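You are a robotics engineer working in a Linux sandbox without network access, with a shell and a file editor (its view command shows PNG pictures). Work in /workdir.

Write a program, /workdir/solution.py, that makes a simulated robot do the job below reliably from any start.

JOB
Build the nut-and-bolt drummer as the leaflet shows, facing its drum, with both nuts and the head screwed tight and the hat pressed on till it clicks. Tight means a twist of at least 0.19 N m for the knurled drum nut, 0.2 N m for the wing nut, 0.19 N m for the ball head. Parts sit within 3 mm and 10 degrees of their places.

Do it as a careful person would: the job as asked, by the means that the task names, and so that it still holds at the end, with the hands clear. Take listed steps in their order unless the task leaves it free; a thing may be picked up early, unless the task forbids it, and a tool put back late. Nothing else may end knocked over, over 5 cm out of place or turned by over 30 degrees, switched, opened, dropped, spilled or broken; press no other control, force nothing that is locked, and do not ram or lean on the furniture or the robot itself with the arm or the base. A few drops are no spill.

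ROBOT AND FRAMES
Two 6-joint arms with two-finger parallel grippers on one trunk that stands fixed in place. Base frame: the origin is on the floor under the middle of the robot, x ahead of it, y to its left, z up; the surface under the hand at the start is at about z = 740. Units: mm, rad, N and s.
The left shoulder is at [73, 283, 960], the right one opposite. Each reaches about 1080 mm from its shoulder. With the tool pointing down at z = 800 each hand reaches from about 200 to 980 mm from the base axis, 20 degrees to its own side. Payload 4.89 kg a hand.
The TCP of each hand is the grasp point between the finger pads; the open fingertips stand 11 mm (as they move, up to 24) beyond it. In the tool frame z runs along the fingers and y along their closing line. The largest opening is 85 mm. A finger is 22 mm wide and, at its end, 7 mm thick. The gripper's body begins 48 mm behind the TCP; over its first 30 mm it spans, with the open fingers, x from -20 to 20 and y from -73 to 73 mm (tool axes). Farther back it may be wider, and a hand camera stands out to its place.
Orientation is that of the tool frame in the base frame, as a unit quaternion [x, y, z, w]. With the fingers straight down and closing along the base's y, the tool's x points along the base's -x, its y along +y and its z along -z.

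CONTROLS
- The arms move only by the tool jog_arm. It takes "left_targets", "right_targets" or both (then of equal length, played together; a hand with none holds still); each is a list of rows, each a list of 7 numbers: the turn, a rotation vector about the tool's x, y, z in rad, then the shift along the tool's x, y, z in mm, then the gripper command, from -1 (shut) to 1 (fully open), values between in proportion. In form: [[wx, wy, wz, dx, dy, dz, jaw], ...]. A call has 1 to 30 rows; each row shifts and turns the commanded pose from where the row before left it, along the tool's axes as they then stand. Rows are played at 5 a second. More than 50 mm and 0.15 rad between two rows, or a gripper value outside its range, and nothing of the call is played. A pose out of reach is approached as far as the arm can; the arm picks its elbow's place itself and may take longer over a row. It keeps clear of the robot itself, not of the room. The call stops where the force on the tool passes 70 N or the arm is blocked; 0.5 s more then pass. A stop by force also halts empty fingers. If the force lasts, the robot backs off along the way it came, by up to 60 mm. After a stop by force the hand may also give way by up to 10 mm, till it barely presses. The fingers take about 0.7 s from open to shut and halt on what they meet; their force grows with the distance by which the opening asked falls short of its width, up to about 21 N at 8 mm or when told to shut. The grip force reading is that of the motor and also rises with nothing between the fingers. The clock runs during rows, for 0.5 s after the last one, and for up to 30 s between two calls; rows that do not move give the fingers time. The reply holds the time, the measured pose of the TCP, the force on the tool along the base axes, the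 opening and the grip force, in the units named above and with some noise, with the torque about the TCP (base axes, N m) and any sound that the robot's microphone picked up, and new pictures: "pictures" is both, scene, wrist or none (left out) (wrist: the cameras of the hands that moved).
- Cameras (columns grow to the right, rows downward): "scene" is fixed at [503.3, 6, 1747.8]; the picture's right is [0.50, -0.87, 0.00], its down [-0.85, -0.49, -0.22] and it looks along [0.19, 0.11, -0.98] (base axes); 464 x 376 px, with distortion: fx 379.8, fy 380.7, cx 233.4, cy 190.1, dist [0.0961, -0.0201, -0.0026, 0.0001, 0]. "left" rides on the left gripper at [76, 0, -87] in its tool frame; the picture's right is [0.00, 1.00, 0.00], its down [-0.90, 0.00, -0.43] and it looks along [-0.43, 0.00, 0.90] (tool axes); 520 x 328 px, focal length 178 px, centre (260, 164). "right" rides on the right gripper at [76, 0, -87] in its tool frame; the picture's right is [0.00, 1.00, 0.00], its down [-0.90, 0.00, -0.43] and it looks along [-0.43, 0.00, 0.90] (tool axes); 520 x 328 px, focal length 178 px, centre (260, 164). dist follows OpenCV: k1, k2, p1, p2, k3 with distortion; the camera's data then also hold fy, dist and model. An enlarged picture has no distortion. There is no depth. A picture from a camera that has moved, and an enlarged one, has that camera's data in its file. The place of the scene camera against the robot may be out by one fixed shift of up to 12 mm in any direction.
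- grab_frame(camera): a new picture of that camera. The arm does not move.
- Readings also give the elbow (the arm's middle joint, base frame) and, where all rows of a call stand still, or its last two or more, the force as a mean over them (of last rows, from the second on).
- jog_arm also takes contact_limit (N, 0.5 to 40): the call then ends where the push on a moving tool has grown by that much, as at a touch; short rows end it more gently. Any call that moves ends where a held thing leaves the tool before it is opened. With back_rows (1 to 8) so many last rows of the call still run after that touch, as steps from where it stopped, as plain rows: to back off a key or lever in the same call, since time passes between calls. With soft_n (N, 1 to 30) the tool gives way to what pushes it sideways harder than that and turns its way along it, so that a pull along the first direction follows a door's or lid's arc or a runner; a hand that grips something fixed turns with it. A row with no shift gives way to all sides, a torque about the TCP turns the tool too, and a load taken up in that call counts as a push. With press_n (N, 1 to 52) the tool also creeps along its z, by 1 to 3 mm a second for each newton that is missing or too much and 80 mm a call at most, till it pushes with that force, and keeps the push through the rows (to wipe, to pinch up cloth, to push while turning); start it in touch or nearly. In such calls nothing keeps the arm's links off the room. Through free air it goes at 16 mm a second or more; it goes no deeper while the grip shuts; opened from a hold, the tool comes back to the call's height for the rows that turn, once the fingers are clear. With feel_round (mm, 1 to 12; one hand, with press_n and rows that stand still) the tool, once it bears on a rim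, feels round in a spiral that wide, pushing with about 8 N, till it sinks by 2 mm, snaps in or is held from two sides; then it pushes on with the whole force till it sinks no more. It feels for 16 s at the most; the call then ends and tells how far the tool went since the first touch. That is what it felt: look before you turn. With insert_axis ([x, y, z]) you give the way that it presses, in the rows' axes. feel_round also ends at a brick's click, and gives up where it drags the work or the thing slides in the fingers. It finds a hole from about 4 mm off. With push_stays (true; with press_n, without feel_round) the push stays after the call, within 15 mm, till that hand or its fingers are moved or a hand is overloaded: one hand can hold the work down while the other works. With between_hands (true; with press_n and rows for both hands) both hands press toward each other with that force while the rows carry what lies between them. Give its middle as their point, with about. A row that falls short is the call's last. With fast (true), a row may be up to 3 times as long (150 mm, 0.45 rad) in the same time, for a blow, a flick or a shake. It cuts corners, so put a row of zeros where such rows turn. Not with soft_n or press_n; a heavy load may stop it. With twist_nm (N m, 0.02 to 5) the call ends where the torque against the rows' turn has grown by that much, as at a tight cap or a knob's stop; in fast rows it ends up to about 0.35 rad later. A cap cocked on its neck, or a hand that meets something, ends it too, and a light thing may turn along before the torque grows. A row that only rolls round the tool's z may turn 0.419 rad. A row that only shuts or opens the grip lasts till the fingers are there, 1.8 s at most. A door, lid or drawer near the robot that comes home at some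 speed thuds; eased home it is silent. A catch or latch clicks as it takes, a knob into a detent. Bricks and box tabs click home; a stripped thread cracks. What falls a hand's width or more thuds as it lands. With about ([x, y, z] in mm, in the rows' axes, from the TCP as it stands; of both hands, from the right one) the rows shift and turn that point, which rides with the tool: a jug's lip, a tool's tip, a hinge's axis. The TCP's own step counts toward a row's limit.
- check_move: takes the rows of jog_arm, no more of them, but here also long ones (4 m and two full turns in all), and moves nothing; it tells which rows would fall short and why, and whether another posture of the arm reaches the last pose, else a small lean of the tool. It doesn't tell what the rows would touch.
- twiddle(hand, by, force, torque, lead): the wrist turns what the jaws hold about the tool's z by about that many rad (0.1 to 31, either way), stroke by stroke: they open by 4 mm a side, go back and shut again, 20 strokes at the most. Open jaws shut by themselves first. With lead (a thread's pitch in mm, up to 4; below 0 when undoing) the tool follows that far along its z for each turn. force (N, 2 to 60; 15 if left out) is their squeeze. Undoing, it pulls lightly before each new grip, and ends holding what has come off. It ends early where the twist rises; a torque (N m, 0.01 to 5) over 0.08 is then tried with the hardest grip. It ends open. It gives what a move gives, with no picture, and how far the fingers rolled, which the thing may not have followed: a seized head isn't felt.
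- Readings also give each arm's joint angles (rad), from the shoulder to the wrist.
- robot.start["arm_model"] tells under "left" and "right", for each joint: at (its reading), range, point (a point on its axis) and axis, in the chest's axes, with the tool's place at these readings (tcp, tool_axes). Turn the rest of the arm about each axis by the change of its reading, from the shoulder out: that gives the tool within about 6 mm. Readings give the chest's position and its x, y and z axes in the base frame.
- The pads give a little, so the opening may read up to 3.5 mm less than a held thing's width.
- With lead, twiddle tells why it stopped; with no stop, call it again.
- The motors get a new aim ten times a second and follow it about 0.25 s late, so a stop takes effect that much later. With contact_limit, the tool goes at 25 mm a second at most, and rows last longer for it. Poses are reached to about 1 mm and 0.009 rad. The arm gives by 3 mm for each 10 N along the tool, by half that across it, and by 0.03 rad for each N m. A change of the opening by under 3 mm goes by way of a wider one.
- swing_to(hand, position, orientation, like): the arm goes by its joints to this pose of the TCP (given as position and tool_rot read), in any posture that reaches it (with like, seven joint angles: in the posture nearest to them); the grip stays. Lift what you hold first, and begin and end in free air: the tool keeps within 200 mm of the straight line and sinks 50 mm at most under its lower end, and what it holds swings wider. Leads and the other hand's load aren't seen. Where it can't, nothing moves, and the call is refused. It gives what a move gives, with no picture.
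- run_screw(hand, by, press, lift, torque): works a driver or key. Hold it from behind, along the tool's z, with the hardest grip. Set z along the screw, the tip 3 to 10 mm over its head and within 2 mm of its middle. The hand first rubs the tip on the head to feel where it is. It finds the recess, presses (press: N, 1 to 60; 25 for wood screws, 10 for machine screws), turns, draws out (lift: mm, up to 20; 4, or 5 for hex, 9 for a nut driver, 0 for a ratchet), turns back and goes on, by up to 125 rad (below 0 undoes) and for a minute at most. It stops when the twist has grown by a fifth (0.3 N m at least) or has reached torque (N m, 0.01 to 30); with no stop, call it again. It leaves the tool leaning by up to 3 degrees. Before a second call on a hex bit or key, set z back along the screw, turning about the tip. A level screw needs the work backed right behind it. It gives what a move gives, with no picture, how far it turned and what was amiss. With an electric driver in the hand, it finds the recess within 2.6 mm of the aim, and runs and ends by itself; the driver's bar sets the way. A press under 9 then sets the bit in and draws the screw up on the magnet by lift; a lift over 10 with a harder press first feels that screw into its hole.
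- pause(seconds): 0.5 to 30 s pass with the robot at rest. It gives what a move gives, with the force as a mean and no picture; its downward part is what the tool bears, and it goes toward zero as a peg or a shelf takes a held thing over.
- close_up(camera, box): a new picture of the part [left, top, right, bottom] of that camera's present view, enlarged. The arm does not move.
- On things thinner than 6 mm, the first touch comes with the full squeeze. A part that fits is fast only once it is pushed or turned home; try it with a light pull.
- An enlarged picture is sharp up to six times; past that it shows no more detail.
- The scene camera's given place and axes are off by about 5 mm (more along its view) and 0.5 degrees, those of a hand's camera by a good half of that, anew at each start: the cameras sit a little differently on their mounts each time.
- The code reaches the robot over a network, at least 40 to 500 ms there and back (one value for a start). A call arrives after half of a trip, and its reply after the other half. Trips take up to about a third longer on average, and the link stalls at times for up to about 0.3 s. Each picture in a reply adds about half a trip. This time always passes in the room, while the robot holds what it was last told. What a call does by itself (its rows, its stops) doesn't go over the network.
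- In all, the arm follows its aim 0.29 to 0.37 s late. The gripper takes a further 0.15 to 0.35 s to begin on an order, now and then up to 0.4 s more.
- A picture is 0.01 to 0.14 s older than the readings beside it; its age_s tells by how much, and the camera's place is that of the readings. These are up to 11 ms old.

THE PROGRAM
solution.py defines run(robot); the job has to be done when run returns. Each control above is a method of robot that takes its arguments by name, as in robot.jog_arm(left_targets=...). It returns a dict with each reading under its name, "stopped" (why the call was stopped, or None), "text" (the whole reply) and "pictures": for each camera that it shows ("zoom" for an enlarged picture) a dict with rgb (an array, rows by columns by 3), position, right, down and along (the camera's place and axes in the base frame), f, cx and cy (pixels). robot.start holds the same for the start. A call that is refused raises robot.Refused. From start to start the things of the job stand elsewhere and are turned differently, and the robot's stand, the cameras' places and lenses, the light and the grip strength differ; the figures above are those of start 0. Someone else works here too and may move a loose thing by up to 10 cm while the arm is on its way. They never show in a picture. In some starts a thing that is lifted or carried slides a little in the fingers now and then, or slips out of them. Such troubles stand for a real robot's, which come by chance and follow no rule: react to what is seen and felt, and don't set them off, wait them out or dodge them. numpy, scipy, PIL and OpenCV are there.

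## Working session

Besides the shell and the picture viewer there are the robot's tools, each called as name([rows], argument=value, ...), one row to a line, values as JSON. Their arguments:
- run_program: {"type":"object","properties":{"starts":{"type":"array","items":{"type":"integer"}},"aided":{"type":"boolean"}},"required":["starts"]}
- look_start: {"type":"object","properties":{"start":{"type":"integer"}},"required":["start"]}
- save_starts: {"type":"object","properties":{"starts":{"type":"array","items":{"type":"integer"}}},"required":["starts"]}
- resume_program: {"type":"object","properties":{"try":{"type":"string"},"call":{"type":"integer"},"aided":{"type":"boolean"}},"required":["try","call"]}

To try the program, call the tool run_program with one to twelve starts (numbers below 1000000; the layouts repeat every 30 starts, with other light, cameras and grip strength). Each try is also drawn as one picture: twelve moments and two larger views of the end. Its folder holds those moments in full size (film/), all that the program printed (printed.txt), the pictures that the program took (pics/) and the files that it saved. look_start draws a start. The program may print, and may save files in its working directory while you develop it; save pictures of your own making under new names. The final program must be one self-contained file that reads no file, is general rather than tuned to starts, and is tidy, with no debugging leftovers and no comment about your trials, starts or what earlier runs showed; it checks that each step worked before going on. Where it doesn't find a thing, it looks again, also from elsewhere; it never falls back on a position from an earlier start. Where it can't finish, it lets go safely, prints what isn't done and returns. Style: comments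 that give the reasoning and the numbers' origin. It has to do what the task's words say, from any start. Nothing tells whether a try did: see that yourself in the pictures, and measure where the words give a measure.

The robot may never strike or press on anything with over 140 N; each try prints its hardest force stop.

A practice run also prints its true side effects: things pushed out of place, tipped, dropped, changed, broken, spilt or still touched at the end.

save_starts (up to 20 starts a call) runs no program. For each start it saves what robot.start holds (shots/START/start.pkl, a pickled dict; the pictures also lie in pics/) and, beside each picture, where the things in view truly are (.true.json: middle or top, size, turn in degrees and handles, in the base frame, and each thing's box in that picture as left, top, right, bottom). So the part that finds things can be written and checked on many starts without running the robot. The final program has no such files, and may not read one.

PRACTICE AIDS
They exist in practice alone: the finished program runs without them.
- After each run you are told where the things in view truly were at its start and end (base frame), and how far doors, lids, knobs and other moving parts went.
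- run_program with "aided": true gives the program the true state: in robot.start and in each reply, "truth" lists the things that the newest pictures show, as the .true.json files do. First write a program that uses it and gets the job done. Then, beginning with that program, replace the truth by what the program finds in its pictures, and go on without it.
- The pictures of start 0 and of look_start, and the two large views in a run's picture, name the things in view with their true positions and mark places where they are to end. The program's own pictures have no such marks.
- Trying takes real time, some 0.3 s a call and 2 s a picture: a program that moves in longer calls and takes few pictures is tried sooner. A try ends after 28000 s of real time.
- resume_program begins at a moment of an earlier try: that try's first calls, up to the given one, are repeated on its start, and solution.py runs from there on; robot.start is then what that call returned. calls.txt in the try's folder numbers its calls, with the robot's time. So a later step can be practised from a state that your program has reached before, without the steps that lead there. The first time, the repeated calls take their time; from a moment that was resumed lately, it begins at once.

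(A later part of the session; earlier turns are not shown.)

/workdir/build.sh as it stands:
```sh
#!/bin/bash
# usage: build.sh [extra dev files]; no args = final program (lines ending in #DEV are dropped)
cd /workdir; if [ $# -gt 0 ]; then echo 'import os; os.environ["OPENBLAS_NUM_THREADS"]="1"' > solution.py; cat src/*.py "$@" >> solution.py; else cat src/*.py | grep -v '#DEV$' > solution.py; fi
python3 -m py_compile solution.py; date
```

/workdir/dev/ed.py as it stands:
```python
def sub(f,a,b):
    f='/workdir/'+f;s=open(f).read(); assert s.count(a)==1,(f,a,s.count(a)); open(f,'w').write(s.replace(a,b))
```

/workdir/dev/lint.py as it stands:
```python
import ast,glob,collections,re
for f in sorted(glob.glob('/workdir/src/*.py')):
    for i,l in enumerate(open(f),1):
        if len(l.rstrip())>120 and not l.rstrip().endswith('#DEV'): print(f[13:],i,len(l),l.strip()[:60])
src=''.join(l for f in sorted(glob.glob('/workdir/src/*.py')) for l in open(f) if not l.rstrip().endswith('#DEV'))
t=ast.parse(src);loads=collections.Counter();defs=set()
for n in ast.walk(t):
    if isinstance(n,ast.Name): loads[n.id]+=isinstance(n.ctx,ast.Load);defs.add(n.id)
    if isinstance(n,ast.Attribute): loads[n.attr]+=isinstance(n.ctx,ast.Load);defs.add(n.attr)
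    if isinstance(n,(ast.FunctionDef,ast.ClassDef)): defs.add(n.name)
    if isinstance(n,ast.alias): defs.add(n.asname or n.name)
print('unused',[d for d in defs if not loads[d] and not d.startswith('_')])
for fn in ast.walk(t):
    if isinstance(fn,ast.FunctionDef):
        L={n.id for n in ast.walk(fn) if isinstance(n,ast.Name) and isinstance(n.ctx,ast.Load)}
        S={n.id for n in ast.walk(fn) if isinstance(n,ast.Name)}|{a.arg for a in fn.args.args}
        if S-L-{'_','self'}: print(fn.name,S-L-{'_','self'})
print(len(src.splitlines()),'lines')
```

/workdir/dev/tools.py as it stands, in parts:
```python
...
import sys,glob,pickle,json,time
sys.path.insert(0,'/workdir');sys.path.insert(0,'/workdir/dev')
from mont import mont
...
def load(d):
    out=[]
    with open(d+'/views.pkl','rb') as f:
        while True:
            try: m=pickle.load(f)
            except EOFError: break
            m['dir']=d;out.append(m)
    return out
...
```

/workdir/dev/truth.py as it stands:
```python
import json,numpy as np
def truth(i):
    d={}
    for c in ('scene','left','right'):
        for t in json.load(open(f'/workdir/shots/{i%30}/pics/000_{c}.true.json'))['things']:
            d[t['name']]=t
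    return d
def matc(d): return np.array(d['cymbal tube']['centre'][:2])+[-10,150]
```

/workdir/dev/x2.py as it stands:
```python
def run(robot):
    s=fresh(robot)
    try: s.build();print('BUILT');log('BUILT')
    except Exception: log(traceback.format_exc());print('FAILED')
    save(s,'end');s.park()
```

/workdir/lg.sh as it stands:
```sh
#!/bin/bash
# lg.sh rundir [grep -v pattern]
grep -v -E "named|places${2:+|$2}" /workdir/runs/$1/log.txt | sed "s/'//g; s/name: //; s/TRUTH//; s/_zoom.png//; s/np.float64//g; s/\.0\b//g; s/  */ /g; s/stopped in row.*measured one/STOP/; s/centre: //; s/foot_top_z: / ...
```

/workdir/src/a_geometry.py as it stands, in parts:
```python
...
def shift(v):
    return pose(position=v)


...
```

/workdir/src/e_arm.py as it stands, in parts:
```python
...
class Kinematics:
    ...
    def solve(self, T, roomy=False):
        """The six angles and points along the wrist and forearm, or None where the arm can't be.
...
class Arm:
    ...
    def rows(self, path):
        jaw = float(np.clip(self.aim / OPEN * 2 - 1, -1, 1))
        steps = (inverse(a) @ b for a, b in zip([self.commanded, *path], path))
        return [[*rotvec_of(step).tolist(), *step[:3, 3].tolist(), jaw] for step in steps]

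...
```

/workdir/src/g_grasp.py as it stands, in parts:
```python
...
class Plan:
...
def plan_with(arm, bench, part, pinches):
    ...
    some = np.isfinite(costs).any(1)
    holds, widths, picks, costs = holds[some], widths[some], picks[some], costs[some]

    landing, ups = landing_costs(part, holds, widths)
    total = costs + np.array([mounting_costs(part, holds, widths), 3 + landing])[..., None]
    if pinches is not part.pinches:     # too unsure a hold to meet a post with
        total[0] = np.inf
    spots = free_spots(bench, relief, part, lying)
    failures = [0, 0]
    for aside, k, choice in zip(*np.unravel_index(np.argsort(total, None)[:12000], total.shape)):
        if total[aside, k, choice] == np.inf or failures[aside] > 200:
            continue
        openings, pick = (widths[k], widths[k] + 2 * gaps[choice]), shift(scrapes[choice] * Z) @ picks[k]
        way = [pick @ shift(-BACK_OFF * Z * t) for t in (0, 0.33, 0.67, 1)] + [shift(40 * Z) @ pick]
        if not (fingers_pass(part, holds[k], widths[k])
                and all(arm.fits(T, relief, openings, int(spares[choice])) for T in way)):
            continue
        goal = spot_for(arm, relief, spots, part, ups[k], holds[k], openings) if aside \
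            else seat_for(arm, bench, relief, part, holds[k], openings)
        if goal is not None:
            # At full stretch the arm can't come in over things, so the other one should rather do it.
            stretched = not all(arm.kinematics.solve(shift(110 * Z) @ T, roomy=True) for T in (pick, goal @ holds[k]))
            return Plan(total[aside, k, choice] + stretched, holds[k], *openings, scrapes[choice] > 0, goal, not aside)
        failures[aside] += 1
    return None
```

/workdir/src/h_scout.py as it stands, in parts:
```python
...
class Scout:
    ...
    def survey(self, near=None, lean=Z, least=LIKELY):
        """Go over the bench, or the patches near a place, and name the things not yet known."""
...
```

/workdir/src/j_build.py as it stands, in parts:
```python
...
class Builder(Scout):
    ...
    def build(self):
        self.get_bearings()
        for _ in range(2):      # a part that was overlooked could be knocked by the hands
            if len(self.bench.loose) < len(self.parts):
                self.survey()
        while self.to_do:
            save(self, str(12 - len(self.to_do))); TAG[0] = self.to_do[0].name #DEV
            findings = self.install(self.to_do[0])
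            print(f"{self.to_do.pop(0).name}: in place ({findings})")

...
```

```bash
cd /workdir && cat > /tmp/e2.py <<'E'
import sys;sys.path.insert(0,'/workdir/dev')
from ed import sub
sub('src/g_grasp.py','''    failures = [0, 0]
    for aside, k, choice in zip(*np.unravel_index(np.argsort(total, None)[:12000], total.shape)):
        if total[aside, k, choice] == np.inf or failures[aside] > 200:
            continue
''','''    failures, plan = [0, 0], None
    for aside, k, choice in zip(*np.unravel_index(np.argsort(total, None)[:12000], total.shape)):
        cost = total[aside, k, choice]
        if cost >= (plan.cost if plan else np.inf):
            break
        if failures[aside] > 200:
            continue
''')
sub('src/g_grasp.py','''            # At full stretch the arm can't come in over things, so the other one should rather do it.
            stretched = not all(arm.kinematics.solve(shift(110 * Z) @ T, roomy=True) for T in (pick, goal @ holds[k]))
            return Plan(total[aside, k, choice] + stretched, holds[k], *openings, scrapes[choice] > 0, goal, not aside)
        failures[aside] += 1
    return None
''','''            # At full stretch the arm can't lift the part over the drummer, so another hold or hand is better.
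            stretched = not all(arm.kinematics.solve(shift(150 * Z) @ T, roomy=True) for T in (pick, goal @ holds[k]))
            if not (stretched and plan):
                plan = Plan(cost + stretched, holds[k], *openings, scrapes[choice] > 0, goal, not aside)
        failures[aside] += 1
    return plan
''')
sub('src/j_build.py','''            if len(self.bench.loose) < len(self.parts):
                self.survey()
''','''            if len(self.bench.loose) < len(self.parts):
                with suppress(Mishap):
                    self.survey()
''')
E
python3 /tmp/e2.py; cd dev; cp /tmp/mc_new.txt /tmp/mc_a.txt; cp /tmp/mc_old.txt /tmp/mc_b.txt
(timeout 300 python3 t_mc.py 200 400 > /tmp/mc_new.txt 2>&1 &) ; timeout 300 python3 t_mc.py 400 600 > /tmp/mc_old.txt 2>&1; sleep 2; wc -l /tmp/mc_*.txt; for p in "a new" "b old"; do set -- $p; n=$(wc -l < /tmp/mc_$2.txt); diff <(head -$n /tmp/mc_$1.txt | sed 's/ [0-9]*s$//') <(sed 's/ [0-9]*s$//' /tmp/mc_$2.txt); done; python3 - <<'E'
from truth import *
print([matc(truth(i)).round().tolist() for i in range(20)])
E
```

```text
  115 /tmp/mc_a.txt
  110 /tmp/mc_b.txt
   53 /tmp/mc_new.txt
   50 /tmp/mc_old.txt
  328 total
2c2
< 201 cymbal tube [ 478. -349.  746.] tilt 89 left 6.19 0 lean 30 60 n3 n3 OK
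---
> 201 cymbal tube [ 478. -349.  746.] tilt 89 left 6.23 0 lean 30 60 n3 n3 OK
18c18
< 217 body spring [ 712. -123.  760.] tilt 90 right 2.18 1 lean 30 60 n3 n2 OK
---
> 217 body spring [ 712. -123.  760.] tilt 90 right 2.53 1 lean 45 45 n3 n2 OK
20c20
< 219 drum skin [837. -32. 753.] tilt 0 left 5.66 1 lean 0 0 n3 n2 OK
---
> 219 drum skin [837. -32. 753.] tilt 0 right 5.66 1 lean 0 0 n3 n2 OK
23c23
< 222 cymbal [676. 230. 753.] tilt 0 right 13.09 0 lean 0 14 n3 n3 OK
---
> 222 cymbal [676. 230. 753.] tilt 0 right 13.13 0 lean 0 11 n3 n3 OK
33c33
< 232 leg piece [724. 110. 767.] tilt 92 right 5.35 0 lean 2 50 n3 n3 OK
---
> 232 leg piece [724. 110. 767.] tilt 92 left 5.40 0 lean 2 50 n3 n3 OK
53c53
< 252 ball head [ 752. -255.  765.] tilt 59 right 4.96 0 lean 29 29 n3 n3 OK
---
> 252 ball head [ 752. -255.  765.] tilt 59 left 6.15 0 lean 20 56 n3 n3 OK
4c4
< 403 leg piece [692. 212. 767.] tilt 92 left 5.35 0 lean 2 50 n3 n3 OK
---
> 403 leg piece [692. 212. 767.] tilt 92 left 5.38 0 lean 15 34 n3 n3 OK
12c12
< 411 knurled drum nut [545. 127. 746.] tilt 179 right 9.24 0 lean 60 23 n3 n3 OK
---
> 411 knurled drum nut [545. 127. 746.] tilt 179 right 9.28 0 lean 60 27 n3 n3 OK
23c23
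< 422 cymbal tube [509. 111. 746.] tilt 90 left 3.31 1 lean 45 44 n3 n2 OK
---
> 422 cymbal tube [509. 111. 746.] tilt 90 right 3.07 1 lean 30 59 n3 n2 OK
29c29
< 428 cymbal tube [503. -30. 746.] tilt 90 left 3.31 1 lean 45 44 n3 n2 OK
---
> 428 cymbal tube [503. -30. 746.] tilt 90 right 3.06 1 lean 30 59 n3 n2 OK
48c48
< 447 wing nut [729.  15. 757.] tilt 89 right 7.94 0 lean 45 33 n3 n3 OK
---
> 447 wing nut [729.  15. 757.] tilt 89 right 8.07 0 lean 60 18 n3 n3 OK
[[740.0, 80.0], [690.0, 80.0], [690.0, -70.0], [690.0, -70.0], [790.0, 130.0], [740.0, -20.0], [740.0, 30.0], [590.0, 80.0], [740.0, -20.0], [690.0, -20.0], [790.0, 80.0], [740.0, 30.0], [690.0, 80.0], [640.0, 30.0], [640.0, -20.0], [740.0, 30.0], [640.0, 30.0], [640.0, 130.0], [740.0, 80.0], [690.0, 30.0]]
```

```bash
cd /workdir && ./build.sh && python3 dev/lint.py; ./build.sh dev/rec.py dev/x2.py; cp -r src bak/src040
```

```text
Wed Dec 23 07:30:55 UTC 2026
unused ['run']
2360 lines
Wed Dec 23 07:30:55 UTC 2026
```

run_program(starts=[21,54,53,47,49,34])

```text
start 21: the program ran to its end; ended at 1506 s after 979 calls; force stops 0; side effects: none; picture: runs/040_start21/film.png
truly, at the start (base frame, mm): copper drum middle [766.0, 139.0, 769.0], turned -51.0 degrees; drum skin middle [620.0, -105.0, 764.0], turned -90.0 degrees; cymbal tube middle [700.0, -20.0, 786.0], turned -90.0 degrees; cymbal middle [705.0, -105.0, 765.0], turned -90.0 degrees; long stool nut middle [837.0, 20.0, 752.0], turned 95.0 degrees; leg piece middle [535.0, 397.0, 748.0], turned 4.0 degrees; body spring middle [837.0, 338.0, 749.0], turned 88.0 degrees; arm piece middle [742.0, 335.0, 757.0], turned -56.0 degrees; knurled drum nut middle [541.0, 80.0, 747.0], turned 34.0 degrees; wing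 nut middle [776.0, -165.0, 760.0], turned -8.0 degrees; ball head middle [510.0, 236.0, 752.0], turned 119.0 degrees; hat middle [667.0, 292.0, 758.0], turned 104.0 degrees; drummer base middle [645.0, 130.0, 804.0], turned -90.0 degrees; folded blue t-shirt middle [670.0, -328.0, 771.0], turned -89.0 degrees; green work mat middle [690.0, 130.0, 767.0], turned -90.0 degrees; folded blue t-shirt middle [678.0, -323.0, 750.0], turned -91.0 degrees
truly, at the end (base frame, mm): copper drum middle [645.0, 120.0, 777.0], turned -7.0 degrees; drum skin middle [645.0, 120.0, 796.0], turned -136.0 degrees; cymbal tube middle [645.0, 72.0, 794.0], turned -31.0 degrees; cymbal middle [645.0, 72.0, 828.0], turned -91.0 degrees; long stool nut middle [646.0, 187.0, 773.0], turned 148.0 degrees; leg piece middle [646.0, 171.0, 780.0], turned -91.0 degrees; body spring middle [646.0, 187.0, 818.0], turned 173.0 degrees; arm piece middle [645.0, 164.0, 827.0], turned -91.0 degrees; knurled drum nut middle [645.0, 120.0, 805.0], turned 69.0 degrees; wing nut middle [644.0, 72.0, 840.0], turned 71.0 degrees; ball head middle [646.0, 187.0, 865.0], turned -161.0 degrees; hat middle [646.0, 187.0, 882.0], turned 150.0 degrees; red t-shirt middle [687.0, 597.0, 779.0], its own corners (two of the hem, then the upper outer ends) [[713.0, 536.0, 745.0], [666.0, 587.0, 745.0], [699.0, 704.0, 745.0], [728.0, 621.0, 745.0]], the middle of its top edge [706.0, 612.0, 823.0], 17% lying open; folded blue t-shirt middle [670.0, -328.0, 771.0], turned -89.0 degrees; white basket middle [675.0, 615.0, 770.0], turned -90.0 degrees; folded blue t-shirt middle [678.0, -323.0, 750.0], turned -91.0 degrees
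copper drum: in place (+0.3 mm from its seat, 0 degrees askew)
drum skin: in place (+0.1 mm from its seat, 0 degrees askew)
knurled drum nut: in place (-0.1 mm from its seat, tight at 0.29 N m)
cymbal tube: in place (+0.3 mm from its seat, 0 degrees askew)
cymbal: in place (+0.5 mm from its seat, 0 degrees askew)
wing nut: in place (-0.1 mm from its seat, tight at 0.30 N m)
long stool nut: in place (+0.1 mm from its seat, 0 degrees askew)
leg piece: in place (+0.7 mm from its seat, 3 degrees askew)
body spring: in place (-0.4 mm from its seat, 1 degrees askew)
arm piece: in place (-0.0 mm from its seat, 3 degrees askew)
ball head: in place (-0.1 mm from its seat, tight at 0.29 N m)
hat: the left hand was stopped in row 11 (left hand): the held thing left the tool; looking again
hat: it isn't on its post; looking again
hat: in place (+0.6 mm from its seat, 0 degrees askew, clicked)
BUILT

start 54: the program ran to its end; ended at 1443 s after 1001 calls; force stops 0; side effects: none; picture: runs/040_start54/film.png
truly, at the start (base frame, mm): copper drum middle [836.0, -40.0, 769.0], turned -123.0 degrees; drum skin middle [720.0, -205.0, 764.0], turned -90.0 degrees; cymbal tube middle [800.0, -120.0, 786.0], turned -90.0 degrees; cymbal middle [805.0, -205.0, 765.0], turned -90.0 degrees; long stool nut middle [877.0, 354.0, 752.0], turned -180.0 degrees; leg piece middle [910.0, 242.0, 754.0], turned -138.0 degrees; body spring middle [622.0, 5.0, 759.0], turned -38.0 degrees; arm piece middle [778.0, 172.0, 760.0], turned 128.0 degrees; knurled drum nut middle [637.0, -132.0, 747.0], turned 7.0 degrees; wing nut middle [891.0, 0.0, 760.0], turned -78.0 degrees; ball head middle [753.0, 329.0, 767.0], turned 16.0 degrees; hat middle [623.0, -77.0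, 747.0], turned 24.0 degrees; red t-shirt middle [787.0, 497.0, 779.0], its own corners (two of the hem, then the upper outer ends) [[813.0, 436.0, 745.0], [766.0, 487.0, 745.0], [799.0, 604.0, 745.0], [828.0, 521.0, 745.0]], the middle of its top edge [806.0, 512.0, 823.0], 17% lying open; folded blue t-shirt middle [770.0, -428.0, 771.0], turned -89.0 degrees; drummer base middle [745.0, 30.0, 804.0], turned -90.0 degrees; folded blue t-shirt middle [778.0, -423.0, 750.0], turned -91.0 degrees
truly, at the end (base frame, mm): copper drum middle [748.0, 18.0, 777.0], turned 177.0 degrees; drum skin middle [747.0, 18.0, 796.0], turned -45.0 degrees; cymbal tube middle [748.0, -29.0, 794.0], turned -150.0 degrees; cymbal middle [747.0, -29.0, 828.0], turned -91.0 degrees; long stool nut middle [747.0, 85.0, 773.0], turned -151.0 degrees; leg piece middle [748.0, 70.0, 780.0], turned -90.0 degrees; body spring middle [748.0, 86.0, 818.0], turned -39.0 degrees; arm piece middle [747.0, 63.0, 827.0], turned -90.0 degrees; knurled drum nut middle [747.0, 18.0, 805.0], turned 74.0 degrees; wing nut middle [748.0, -30.0, 840.0], turned 18.0 degrees; ball head middle [747.0, 85.0, 865.0], turned -30.0 degrees; hat middle [747.0, 85.0, 882.0], turned 29.0 degrees; folded blue t-shirt middle [770.0, -428.0, 771.0], turned -89.0 degrees; red t-shirt middle [787.0, 497.0, 779.0], its own corners (two of the hem, then the upper outer ends) [[813.0, 436.0, 745.0], [766.0, 487.0, 745.0], [799.0, 604.0, 745.0], [828.0, 521.0, 745.0]], the middle of its top edge [806.0, 512.0, 823.0], 17% lying open
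copper drum: in place (+0.0 mm from its seat, 0 degrees askew)
drum skin: in place (+0.1 mm from its seat, 0 degrees askew)
knurled drum nut: in place (+0.1 mm from its seat, tight at 0.29 N m)
cymbal tube: in place (+0.4 mm from its seat, 0 degrees askew)
cymbal: in place (+0.6 mm from its seat, 0 degrees askew)
wing nut: in place (-0.3 mm from its seat, tight at 0.30 N m)
long stool nut: in place (+0.2 mm from its seat, 0 degrees askew)
leg piece: in place (+0.2 mm from its seat, 3 degrees askew)
body spring: in place (+0.4 mm from its seat, 1 degrees askew)
arm piece: in place (+0.4 mm from its seat, 6 degrees askew)
ball head: in place (-0.4 mm from its seat, tight at 0.29 N m)
hat: in place (+0.3 mm from its seat, 0 degrees askew, clicked)
BUILT

start 53: the program ran to its end; ended at 1914 s after 991 calls; force stops 0; side effects: none; picture: runs/040_start53/film.png
truly, at the start (base frame, mm): copper drum middle [603.0, 108.0, 764.0], turned -164.0 degrees; drum skin middle [670.0, -155.0, 764.0], turned -90.0 degrees; cymbal tube middle [750.0, -70.0, 786.0], turned -90.0 degrees; cymbal middle [755.0, -155.0, 765.0], turned -90.0 degrees; long stool nut middle [584.0, 367.0, 752.0], turned -8.0 degrees; leg piece middle [808.0, 113.0, 759.0], turned 98.0 degrees; body spring middle [698.0, -31.0, 770.0], turned 24.0 degrees; arm piece middle [645.0, 288.0, 757.0], turned -53.0 degrees; knurled drum nut middle [629.0, 211.0, 758.0], turned 83.0 degrees; wing nut middle [629.0, -7.0, 760.0], turned 117.0 degrees; ball head middle [571.0, 22.0, 756.0], turned 163.0 degrees; hat middle [685.0, -95.0, 758.0], turned -90.0 degrees; folded blue t-shirt middle [720.0, -378.0, 771.0], turned -89.0 degrees; folded blue t-shirt middle [728.0, -373.0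, 750.0], turned -91.0 degrees; drummer base middle [695.0, 80.0, 804.0], turned -90.0 degrees; green work mat middle [740.0, 80.0, 767.0], turned -90.0 degrees
truly, at the end (base frame, mm): copper drum middle [699.0, 71.0, 777.0], turned 119.0 degrees; drum skin middle [700.0, 70.0, 796.0], turned -135.0 degrees; cymbal tube middle [700.0, 23.0, 794.0], turned -151.0 degrees; cymbal middle [700.0, 23.0, 828.0], turned -166.0 degrees; long stool nut middle [700.0, 137.0, 773.0], turned -157.0 degrees; leg piece middle [700.0, 122.0, 780.0], turned -91.0 degrees; body spring middle [701.0, 137.0, 818.0], turned -42.0 degrees; arm piece middle [700.0, 115.0, 827.0], turned -90.0 degrees; knurled drum nut middle [700.0, 71.0, 805.0], turned 103.0 degrees; wing nut middle [699.0, 23.0, 840.0], turned -162.0 degrees; ball head middle [700.0, 138.0, 865.0], turned -164.0 degrees; hat middle [700.0, 138.0, 882.0], turned -90.0 degrees; red t-shirt middle [737.0, 547.0, 779.0], its own corners (two of the hem, then the upper outer ends) [[763.0, 486.0, 745.0], [716.0, 537.0, 745.0], [749.0, 654.0, 745.0], [778.0, 571.0, 745.0]], the middle of its top edge [756.0, 562.0, 823.0], 17% lying open; folded blue t-shirt middle [720.0, -378.0, 771.0], turned -89.0 degrees; white basket middle [725.0, 565.0, 770.0], turned -90.0 degrees; folded blue t-shirt middle [728.0, -373.0, 750.0], turned -91.0 degrees
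copper drum: in place (-0.5 mm from its seat, 0 degrees askew)
drum skin: in place (-0.5 mm from its seat, 0 degrees askew)
knurled drum nut: in place (-0.7 mm from its seat, tight at 0.27 N m)
cymbal tube: in place (-0.5 mm from its seat, 0 degrees askew)
cymbal: in place (+0.1 mm from its seat, 0 degrees askew)
wing nut: in place (-0.7 mm from its seat, tight at 0.30 N m)
long stool nut: in place (-0.3 mm from its seat, 0 degrees askew)
leg piece: in place (-0.2 mm from its seat, 2 degrees askew)
body spring: in place (-0.1 mm from its seat, 1 degrees askew)
arm piece: in place (-0.4 mm from its seat, 2 degrees askew)
ball head: in place (-0.8 mm from its seat, tight at 0.29 N m)
hat: in place (+0.4 mm from its seat, 0 degrees askew, clicked)
BUILT

start 47: the program ran to its end; ended at 1443 s after 1007 calls; force stops 0; side effects: none; picture: runs/040_start47/film.png
truly, at the start (base frame, mm): copper drum middle [720.0, 68.0, 769.0], turned -86.0 degrees; drum skin middle [570.0, -105.0, 764.0], turned -90.0 degrees; cymbal tube middle [650.0, -20.0, 786.0], turned -90.0 degrees; cymbal middle [655.0, -105.0, 765.0], turned -90.0 degrees; long stool nut middle [486.0, 101.0, 752.0], turned 100.0 degrees; leg piece middle [540.0, 327.0, 759.0], turned 57.0 degrees; body spring middle [482.0, 262.0, 749.0], turned 95.0 degrees; arm piece middle [736.0, 320.0, 756.0], turned 36.0 degrees; knurled drum nut middle [486.0, 2.0, 747.0], turned 89.0 degrees; wing nut middle [751.0, -53.0, 760.0], turned 77.0 degrees; ball head middle [755.0, -107.0, 767.0], turned 103.0 degrees; hat middle [735.0, 213.0, 758.0], turned -143.0 degrees; folded blue t-shirt middle [620.0, -328.0, 771.0], turned -89.0 degrees; folded blue t-shirt middle [628.0, -323.0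, 750.0], turned -91.0 degrees; drummer base middle [595.0, 130.0, 804.0], turned -90.0 degrees; green work mat middle [640.0, 130.0, 767.0], turned -90.0 degrees
truly, at the end (base frame, mm): copper drum middle [595.0, 117.0, 777.0], turned -132.0 degrees; drum skin middle [596.0, 118.0, 796.0], turned -46.0 degrees; cymbal tube middle [596.0, 69.0, 794.0], turned -31.0 degrees; cymbal middle [596.0, 69.0, 828.0], turned -91.0 degrees; long stool nut middle [597.0, 184.0, 773.0], turned 28.0 degrees; leg piece middle [596.0, 169.0, 780.0], turned -90.0 degrees; body spring middle [597.0, 184.0, 818.0], turned 35.0 degrees; arm piece middle [596.0, 162.0, 827.0], turned -92.0 degrees; knurled drum nut middle [596.0, 117.0, 805.0], turned 121.0 degrees; wing nut middle [595.0, 69.0, 840.0], turned 20.0 degrees; ball head middle [596.0, 184.0, 865.0], turned -174.0 degrees; hat middle [596.0, 184.0, 882.0], turned -151.0 degrees; red t-shirt middle [637.0, 597.0, 779.0], its own corners (two of the hem, then the upper outer ends) [[663.0, 536.0, 745.0], [616.0, 587.0, 745.0], [649.0, 704.0, 745.0], [677.0, 621.0, 745.0]], the middle of its top edge [656.0, 613.0, 823.0], 17% lying open; folded blue t-shirt middle [620.0, -328.0, 771.0], turned -89.0 degrees; white basket middle [625.0, 615.0, 770.0], turned -90.0 degrees; folded blue t-shirt middle [628.0, -323.0, 750.0], turned -91.0 degrees
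copper drum: in place (-0.0 mm from its seat, 0 degrees askew)
drum skin: in place (-0.1 mm from its seat, 0 degrees askew)
knurled drum nut: in place (-0.4 mm from its seat, tight at 0.29 N m)
cymbal tube: in place (-0.0 mm from its seat, 0 degrees askew)
cymbal: in place (+0.3 mm from its seat, 1 degrees askew)
wing nut: in place (-0.5 mm from its seat, tight at 0.30 N m)
long stool nut: in place (-0.2 mm from its seat, 0 degrees askew)
leg piece: the fingers are 15 mm apart, not 25; looking again
leg piece: in place (+0.2 mm from its seat, 2 degrees askew)
body spring: in place (+0.1 mm from its seat, 1 degrees askew)
arm piece: in place (-0.2 mm from its seat, 5 degrees askew)
ball head: in place (-0.3 mm from its seat, tight at 0.29 N m)
hat: in place (+0.6 mm from its seat, 0 degrees askew, clicked)
BUILT

start 49: the program ran to its end; ended at 1571 s after 969 calls; force stops 0; side effects: none; picture: runs/040_start49/film.png
truly, at the start (base frame, mm): copper drum middle [549.0, -170.0, 764.0], turned 59.0 degrees; drum skin middle [620.0, -205.0, 764.0], turned -90.0 degrees; cymbal tube middle [700.0, -120.0, 786.0], turned -90.0 degrees; cymbal middle [705.0, -205.0, 765.0], turned -90.0 degrees; long stool nut middle [538.0, -74.0, 752.0], turned -90.0 degrees; leg piece middle [550.0, 102.0, 754.0], turned 14.0 degrees; body spring middle [836.0, 171.0, 758.0], turned 39.0 degrees; arm piece middle [764.0, 299.0, 756.0], turned 78.0 degrees; knurled drum nut middle [730.0, 133.0, 758.0], turned 139.0 degrees; wing nut middle [741.0, 191.0, 760.0], turned 64.0 degrees; ball head middle [600.0, 163.0, 767.0], turned -102.0 degrees; hat middle [658.0, 239.0, 758.0], turned 107.0 degrees; folded blue t-shirt middle [670.0, -428.0, 771.0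], turned -89.0 degrees; folded blue t-shirt middle [678.0, -423.0, 750.0], turned -91.0 degrees; drummer base middle [645.0, 30.0, 804.0], turned -90.0 degrees; green work mat middle [690.0, 30.0, 767.0], turned -90.0 degrees
truly, at the end (base frame, mm): copper drum middle [647.0, 18.0, 777.0], turned -17.0 degrees; drum skin middle [647.0, 18.0, 796.0], turned -135.0 degrees; cymbal tube middle [648.0, -30.0, 794.0], turned -30.0 degrees; cymbal middle [648.0, -30.0, 828.0], turned -148.0 degrees; long stool nut middle [648.0, 85.0, 773.0], turned -30.0 degrees; leg piece middle [647.0, 70.0, 780.0], turned -91.0 degrees; body spring middle [647.0, 85.0, 818.0], turned 23.0 degrees; arm piece middle [647.0, 63.0, 827.0], turned -92.0 degrees; knurled drum nut middle [647.0, 18.0, 805.0], turned 170.0 degrees; wing nut middle [647.0, -30.0, 840.0], turned 14.0 degrees; ball head middle [647.0, 85.0, 865.0], turned -79.0 degrees; hat middle [647.0, 85.0, 882.0], turned 90.0 degrees; folded blue t-shirt middle [670.0, -428.0, 771.0], turned -89.0 degrees; red t-shirt middle [687.0, 497.0, 779.0], its own corners (two of the hem, then the upper outer ends) [[713.0, 436.0, 745.0], [666.0, 487.0, 745.0], [699.0, 604.0, 745.0], [727.0, 521.0, 745.0]], the middle of its top edge [706.0, 513.0, 823.0], 17% lying open; white basket middle [675.0, 515.0, 770.0], turned -90.0 degrees; folded blue t-shirt middle [678.0, -423.0, 750.0], turned -91.0 degrees
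copper drum: in place (+0.1 mm from its seat, 0 degrees askew)
drum skin: in place (+0.1 mm from its seat, 0 degrees askew)
knurled drum nut: in place (+0.2 mm from its seat, tight at 0.29 N m)
cymbal tube: in place (+0.2 mm from its seat, 0 degrees askew)
cymbal: in place (+0.8 mm from its seat, 2 degrees askew)
wing nut: in place (+0.1 mm from its seat, tight at 0.30 N m)
long stool nut: in place (+0.1 mm from its seat, 0 degrees askew)
leg piece: in place (+0.4 mm from its seat, 2 degrees askew)
body spring: in place (+1.3 mm from its seat, 0 degrees askew)
arm piece: in place (+0.1 mm from its seat, 2 degrees askew)
ball head: in place (-0.1 mm from its seat, tight at 0.29 N m)
hat: in place (+0.8 mm from its seat, 0 degrees askew, clicked)
BUILT

start 34: the program ran to its end; ended at 1753 s after 957 calls; force stops 0; side effects: none; picture: runs/040_start34/film.png
truly, at the start (base frame, mm): copper drum middle [629.0, 51.0, 758.0], turned -151.0 degrees; drum skin middle [720.0, -105.0, 764.0], turned -90.0 degrees; cymbal tube middle [800.0, -20.0, 786.0], turned -90.0 degrees; cymbal middle [805.0, -105.0, 765.0], turned -90.0 degrees; long stool nut middle [629.0, 370.0, 754.0], turned -178.0 degrees; leg piece middle [885.0, 308.0, 759.0], turned -7.0 degrees; body spring middle [821.0, 221.0, 770.0], turned 125.0 degrees; arm piece middle [606.0, 150.0, 746.0], turned -136.0 degrees; knurled drum nut middle [812.0, 82.0, 758.0], turned -143.0 degrees; wing nut middle [925.0, -102.0, 749.0], turned 95.0 degrees; ball head middle [883.0, 387.0, 767.0], turned 57.0 degrees; hat middle [760.0, 244.0, 758.0], turned 12.0 degrees; folded blue t-shirt middle [770.0, -328.0, 771.0], turned -89.0 degrees; folded blue t-shirt middle [778.0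, -323.0, 750.0], turned -91.0 degrees; drummer base middle [745.0, 130.0, 804.0], turned -90.0 degrees; green work mat middle [790.0, 130.0, 767.0], turned -90.0 degrees
truly, at the end (base frame, mm): copper drum middle [747.0, 117.0, 777.0], turned 165.0 degrees; drum skin middle [747.0, 118.0, 796.0], turned -135.0 degrees; cymbal tube middle [748.0, 69.0, 794.0], turned -30.0 degrees; cymbal middle [747.0, 69.0, 828.0], turned -165.0 degrees; long stool nut middle [748.0, 185.0, 773.0], turned 89.0 degrees; leg piece middle [748.0, 170.0, 780.0], turned -90.0 degrees; body spring middle [748.0, 184.0, 818.0], turned 131.0 degrees; arm piece middle [748.0, 162.0, 827.0], turned -89.0 degrees; knurled drum nut middle [747.0, 118.0, 805.0], turned -104.0 degrees; wing nut middle [747.0, 70.0, 840.0], turned 65.0 degrees; ball head middle [748.0, 185.0, 865.0], turned 94.0 degrees; hat middle [748.0, 185.0, 882.0], turned -30.0 degrees
copper drum: in place (-0.3 mm from its seat, 0 degrees askew)
drum skin: in place (-0.2 mm from its seat, 0 degrees askew)
knurled drum nut: in place (-0.1 mm from its seat, tight at 0.29 N m)
cymbal tube: in place (-0.2 mm from its seat, 0 degrees askew)
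cymbal: in place (+0.0 mm from its seat, 0 degrees askew)
wing nut: in place (-0.2 mm from its seat, tight at 0.30 N m)
long stool nut: in place (+0.2 mm from its seat, 0 degrees askew)
leg piece: in place (+0.3 mm from its seat, 3 degrees askew)
body spring: in place (+0.4 mm from its seat, 1 degrees askew)
arm piece: in place (-0.6 mm from its seat, 3 degrees askew)
ball head: in place (-0.6 mm from its seat, tight at 0.29 N m)
hat: in place (+0.3 mm from its seat, 0 degrees askew, clicked)
BUILT
```

```bash
cd /workdir; ./lg.sh 040_start21 | sed -n '/SAVED 11/,$p' | head -50; n=$(grep -n "left the tool" runs/040_start21/calls.log | head -1 | cut -d: -f1); grep -h "left the tool" runs/0[34]*/log.txt; python3 - <<'E'
import pickle,numpy as np
np.set_printoptions(precision=2,suppress=True,linewidth=200)
F=open('/workdir/runs/040_start21/rows.pkl','rb');R=[]
while True:
    try:R.append(pickle.load(F))
    except EOFError:break
i=[k for k,r in enumerate(R) if r[5] and 'left the tool' in r[5]][0]
for r in R[i-3:i+3]: print(r[0],r[3],r[5],r[6][:150]); print(np.array(r[2][r[1]+'_targets']))
E
```

```text
 1715 SAVED 11 882
 1728 inspect hat 0.66 [667.03 292.73 758.14] [ 0.07 0.27 -0.15] 0
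 1728 plan left 0.96 18.6 28.6 final True lean 0 0 tip [0. 0. 3.03] goal [645.43 186.63 874.13]
 1732 last look 949 0.7 [ 0.11 -0.21 0.1 ]
 1744 MISHAP hat the left hand was stopped in row 11 (left hand): the held thing left the tool
 1752 base 960 0 0.46 [-0.1 0.36] [0.06]
 1752 on post 959 0.11 [-0.76 2.74 6.09] [ 4. 7.96 -12.16]
 1754 on post 960 0.13 [0.57 0.12 8.03] [ 3.95 -7.09 12.46]
 1754 MISHAP hat it isnt on its post
 1783 inspect hat 0.52 [666.46 291.63 760.91] [-0.14 0.04 -0.22] 126
 1785 plan left 6.39 32 42 final False lean 37 24 tip [-1.16 -4.35 -5.25] goal [616.33 -31.7 765.35]
 1789 last look 990 0.6 [-0.19 -0.04 -0.3 ]
 1803 held 995 [0.56 0.53 0.5 0.47 0.47 0.47 0.46] tool shift [ 0.01 0.1 -0. ] turn [ 0.03 -0.16 -0.04]
 1808 set down [-0.8 -1.09 1. ] [0.7 0.9 1.1]
 1838 inspect hat 0.59 [624.6 -34.63 758.05] [ 15.27 -3.87 -10.89] 1
 1838 plan right 1.02 18.6 28.6 final True lean 0 0 tip [0. 0. 3.03] goal [645.28 186.99 874.13]
 1845 last look 1013 0.66 [-0.11 -0. 0.08]
 1864 held 1018 [0.56 0.55 0.52 0.49 0.41 0.06 0.14] tool shift [-0.12 -0.16 -0.35] turn [-0.02 0.5 -0.19]
 1868 held 1020 [0.53 0.51 0.48 0.45 0.45 0.06 0.03] tool shift [-0.06 0.3 -0.39] turn [-0.01 0.17 0.09]
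 1871 base 1021 0 0.45 [0.64 0.02] [0.02]
 1875 hover 0 [-0.07 -0.12 7.36] [0.08 0.38 0.07]
 1887 press 15 [ 0.13 -0.07 0.86] [-1.5 -0.7 10.9] True
 1907 base 1032 0 0.44 [-0.08 -0.03] [0.07]
 1907 on post 1031 0.61 [0.25 0.12 0.63] [ 0.02 -0.1 0.16]
 1908 BUILT
 1908 SAVED end 978
 1301 MISHAP wing nut the left hand was stopped in row 8 (left hand): the held thing left the tool
 1971 MISHAP body spring the right hand was stopped in row 8 (right hand): the held thing left the tool
 1110 MISHAP wing nut the left hand was stopped in row 10 (left hand): the held thing left the tool
 1408 MISHAP long stool nut the left hand was stopped in row 9 (left hand): the held thing left the tool
 1291 MISHAP wing nut the right hand was stopped in row 10 (right hand): the held thing left the tool
 1750 MISHAP arm piece the left hand was stopped in row 9 (left hand): the held thing left the tool
 2177 MISHAP arm piece the left hand was stopped in row 20 (left hand): the held thing left the tool
  591 MISHAP copper drum the left hand was stopped in row 15 (left hand): the held thing left the tool
  861 MISHAP knurled drum nut the left hand was stopped in row 9 (left hand): the held thing left the tool
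 2450 MISHAP arm piece the right hand was stopped in row 12 (right hand): the held thing left the tool
 2465 MISHAP ball head the left hand was stopped in row 8 (left hand): the held thing left the tool
 1744 MISHAP hat the left hand was stopped in row 11 (left hand): the held thing left the tool
892 [667.8, 292.6, 780.2] None 
[[-0.    0.    0.   -0.08  0.15  3.61 -0.33]
 [-0.    0.    0.   -0.08  0.14  3.61 -0.33]
 [-0.    0.    0.   -0.08  0.14  3.61 -0.33]
 [-0.    0.    0.   -0.09  0.14  3.61 -0.33]
 [-0.    0.    0.   -0.09  0.14  3.61 -0.33]
 [-0.    0.    0.   -0.09  0.14  3.61 -0.33]
 [ 0.    0.    0.    0.    0.    0.   -0.33]
 [ 0.    0.    0.    0.    0.    0.   -0.33]]
893 [667.7, 292.5, 780.3] None 
[[ 0.   0.   0.   0.   0.   0.  -0.8]]
894 [667.6, 292.7, 800.9] None 
[[ 0.    0.    0.   -0.01  0.01 -5.   -0.8 ]
 [ 0.    0.    0.   -0.01  0.01 -5.   -0.8 ]
 [ 0.    0.    0.   -0.01  0.01 -5.   -0.8 ]
 [ 0.    0.    0.   -0.01  0.01 -5.   -0.8 ]
 [ 0.    0.    0.    0.    0.    0.   -0.8 ]
 [ 0.    0.    0.    0.    0.    0.   -0.8 ]
 [ 0.    0.    0.    0.    0.    0.   -0.8 ]
 [ 0.    0.    0.    0.    0.    0.   -0.8 ]]
895 [646.6, 187.5, 931.9] stopped in row 11 (left hand): the held thing left the tool; the commanded pose is now the measured one heard: thud
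stopped in row 11 (left hand): the held thing left the tool; the commanded pose is now the measured one
[[  0.     0.     0.     0.02   0.12 -45.    -0.8 ]
 [  0.     0.     0.     0.02   0.12 -45.    -0.8 ]
 [  0.     0.     0.     0.02   0.12 -45.    -0.8 ]
 [  0.     0.     0.     0.     0.     0.    -0.8 ]
 [  0.    -0.     0.08  15.25 -32.63  -0.08  -0.8 ]
 [  0.    -0.     0.08  12.46 -33.79  -0.06  -0.8 ]
 [  0.    -0.     0.08   9.59 -34.72  -0.03  -0.8 ]
 [  0.     0.     0.     0.     0.     0.    -0.8 ]
 [  0.     0.     0.     0.    -0.     3.91  -0.8 ]
 [  0.     0.     0.     0.     0.     0.    -0.8 ]
 [  0.     0.     0.     0.     0.     0.    -0.8 ]]
896 [646.6, 187.4, 931.9] None 
[[ 0.    0.    0.    0.    0.    0.   -0.33]]
897 [646.4, 187.5, 955.7] None 
[[ 0.    0.    0.    0.   -0.   -6.   -0.33]
 [ 0.    0.    0.   -0.    0.   -6.   -0.33]
 [ 0.    0.    0.    0.    0.   -6.   -0.33]
 [ 0.    0.    0.   -0.   -0.   -6.   -0.33]]
```

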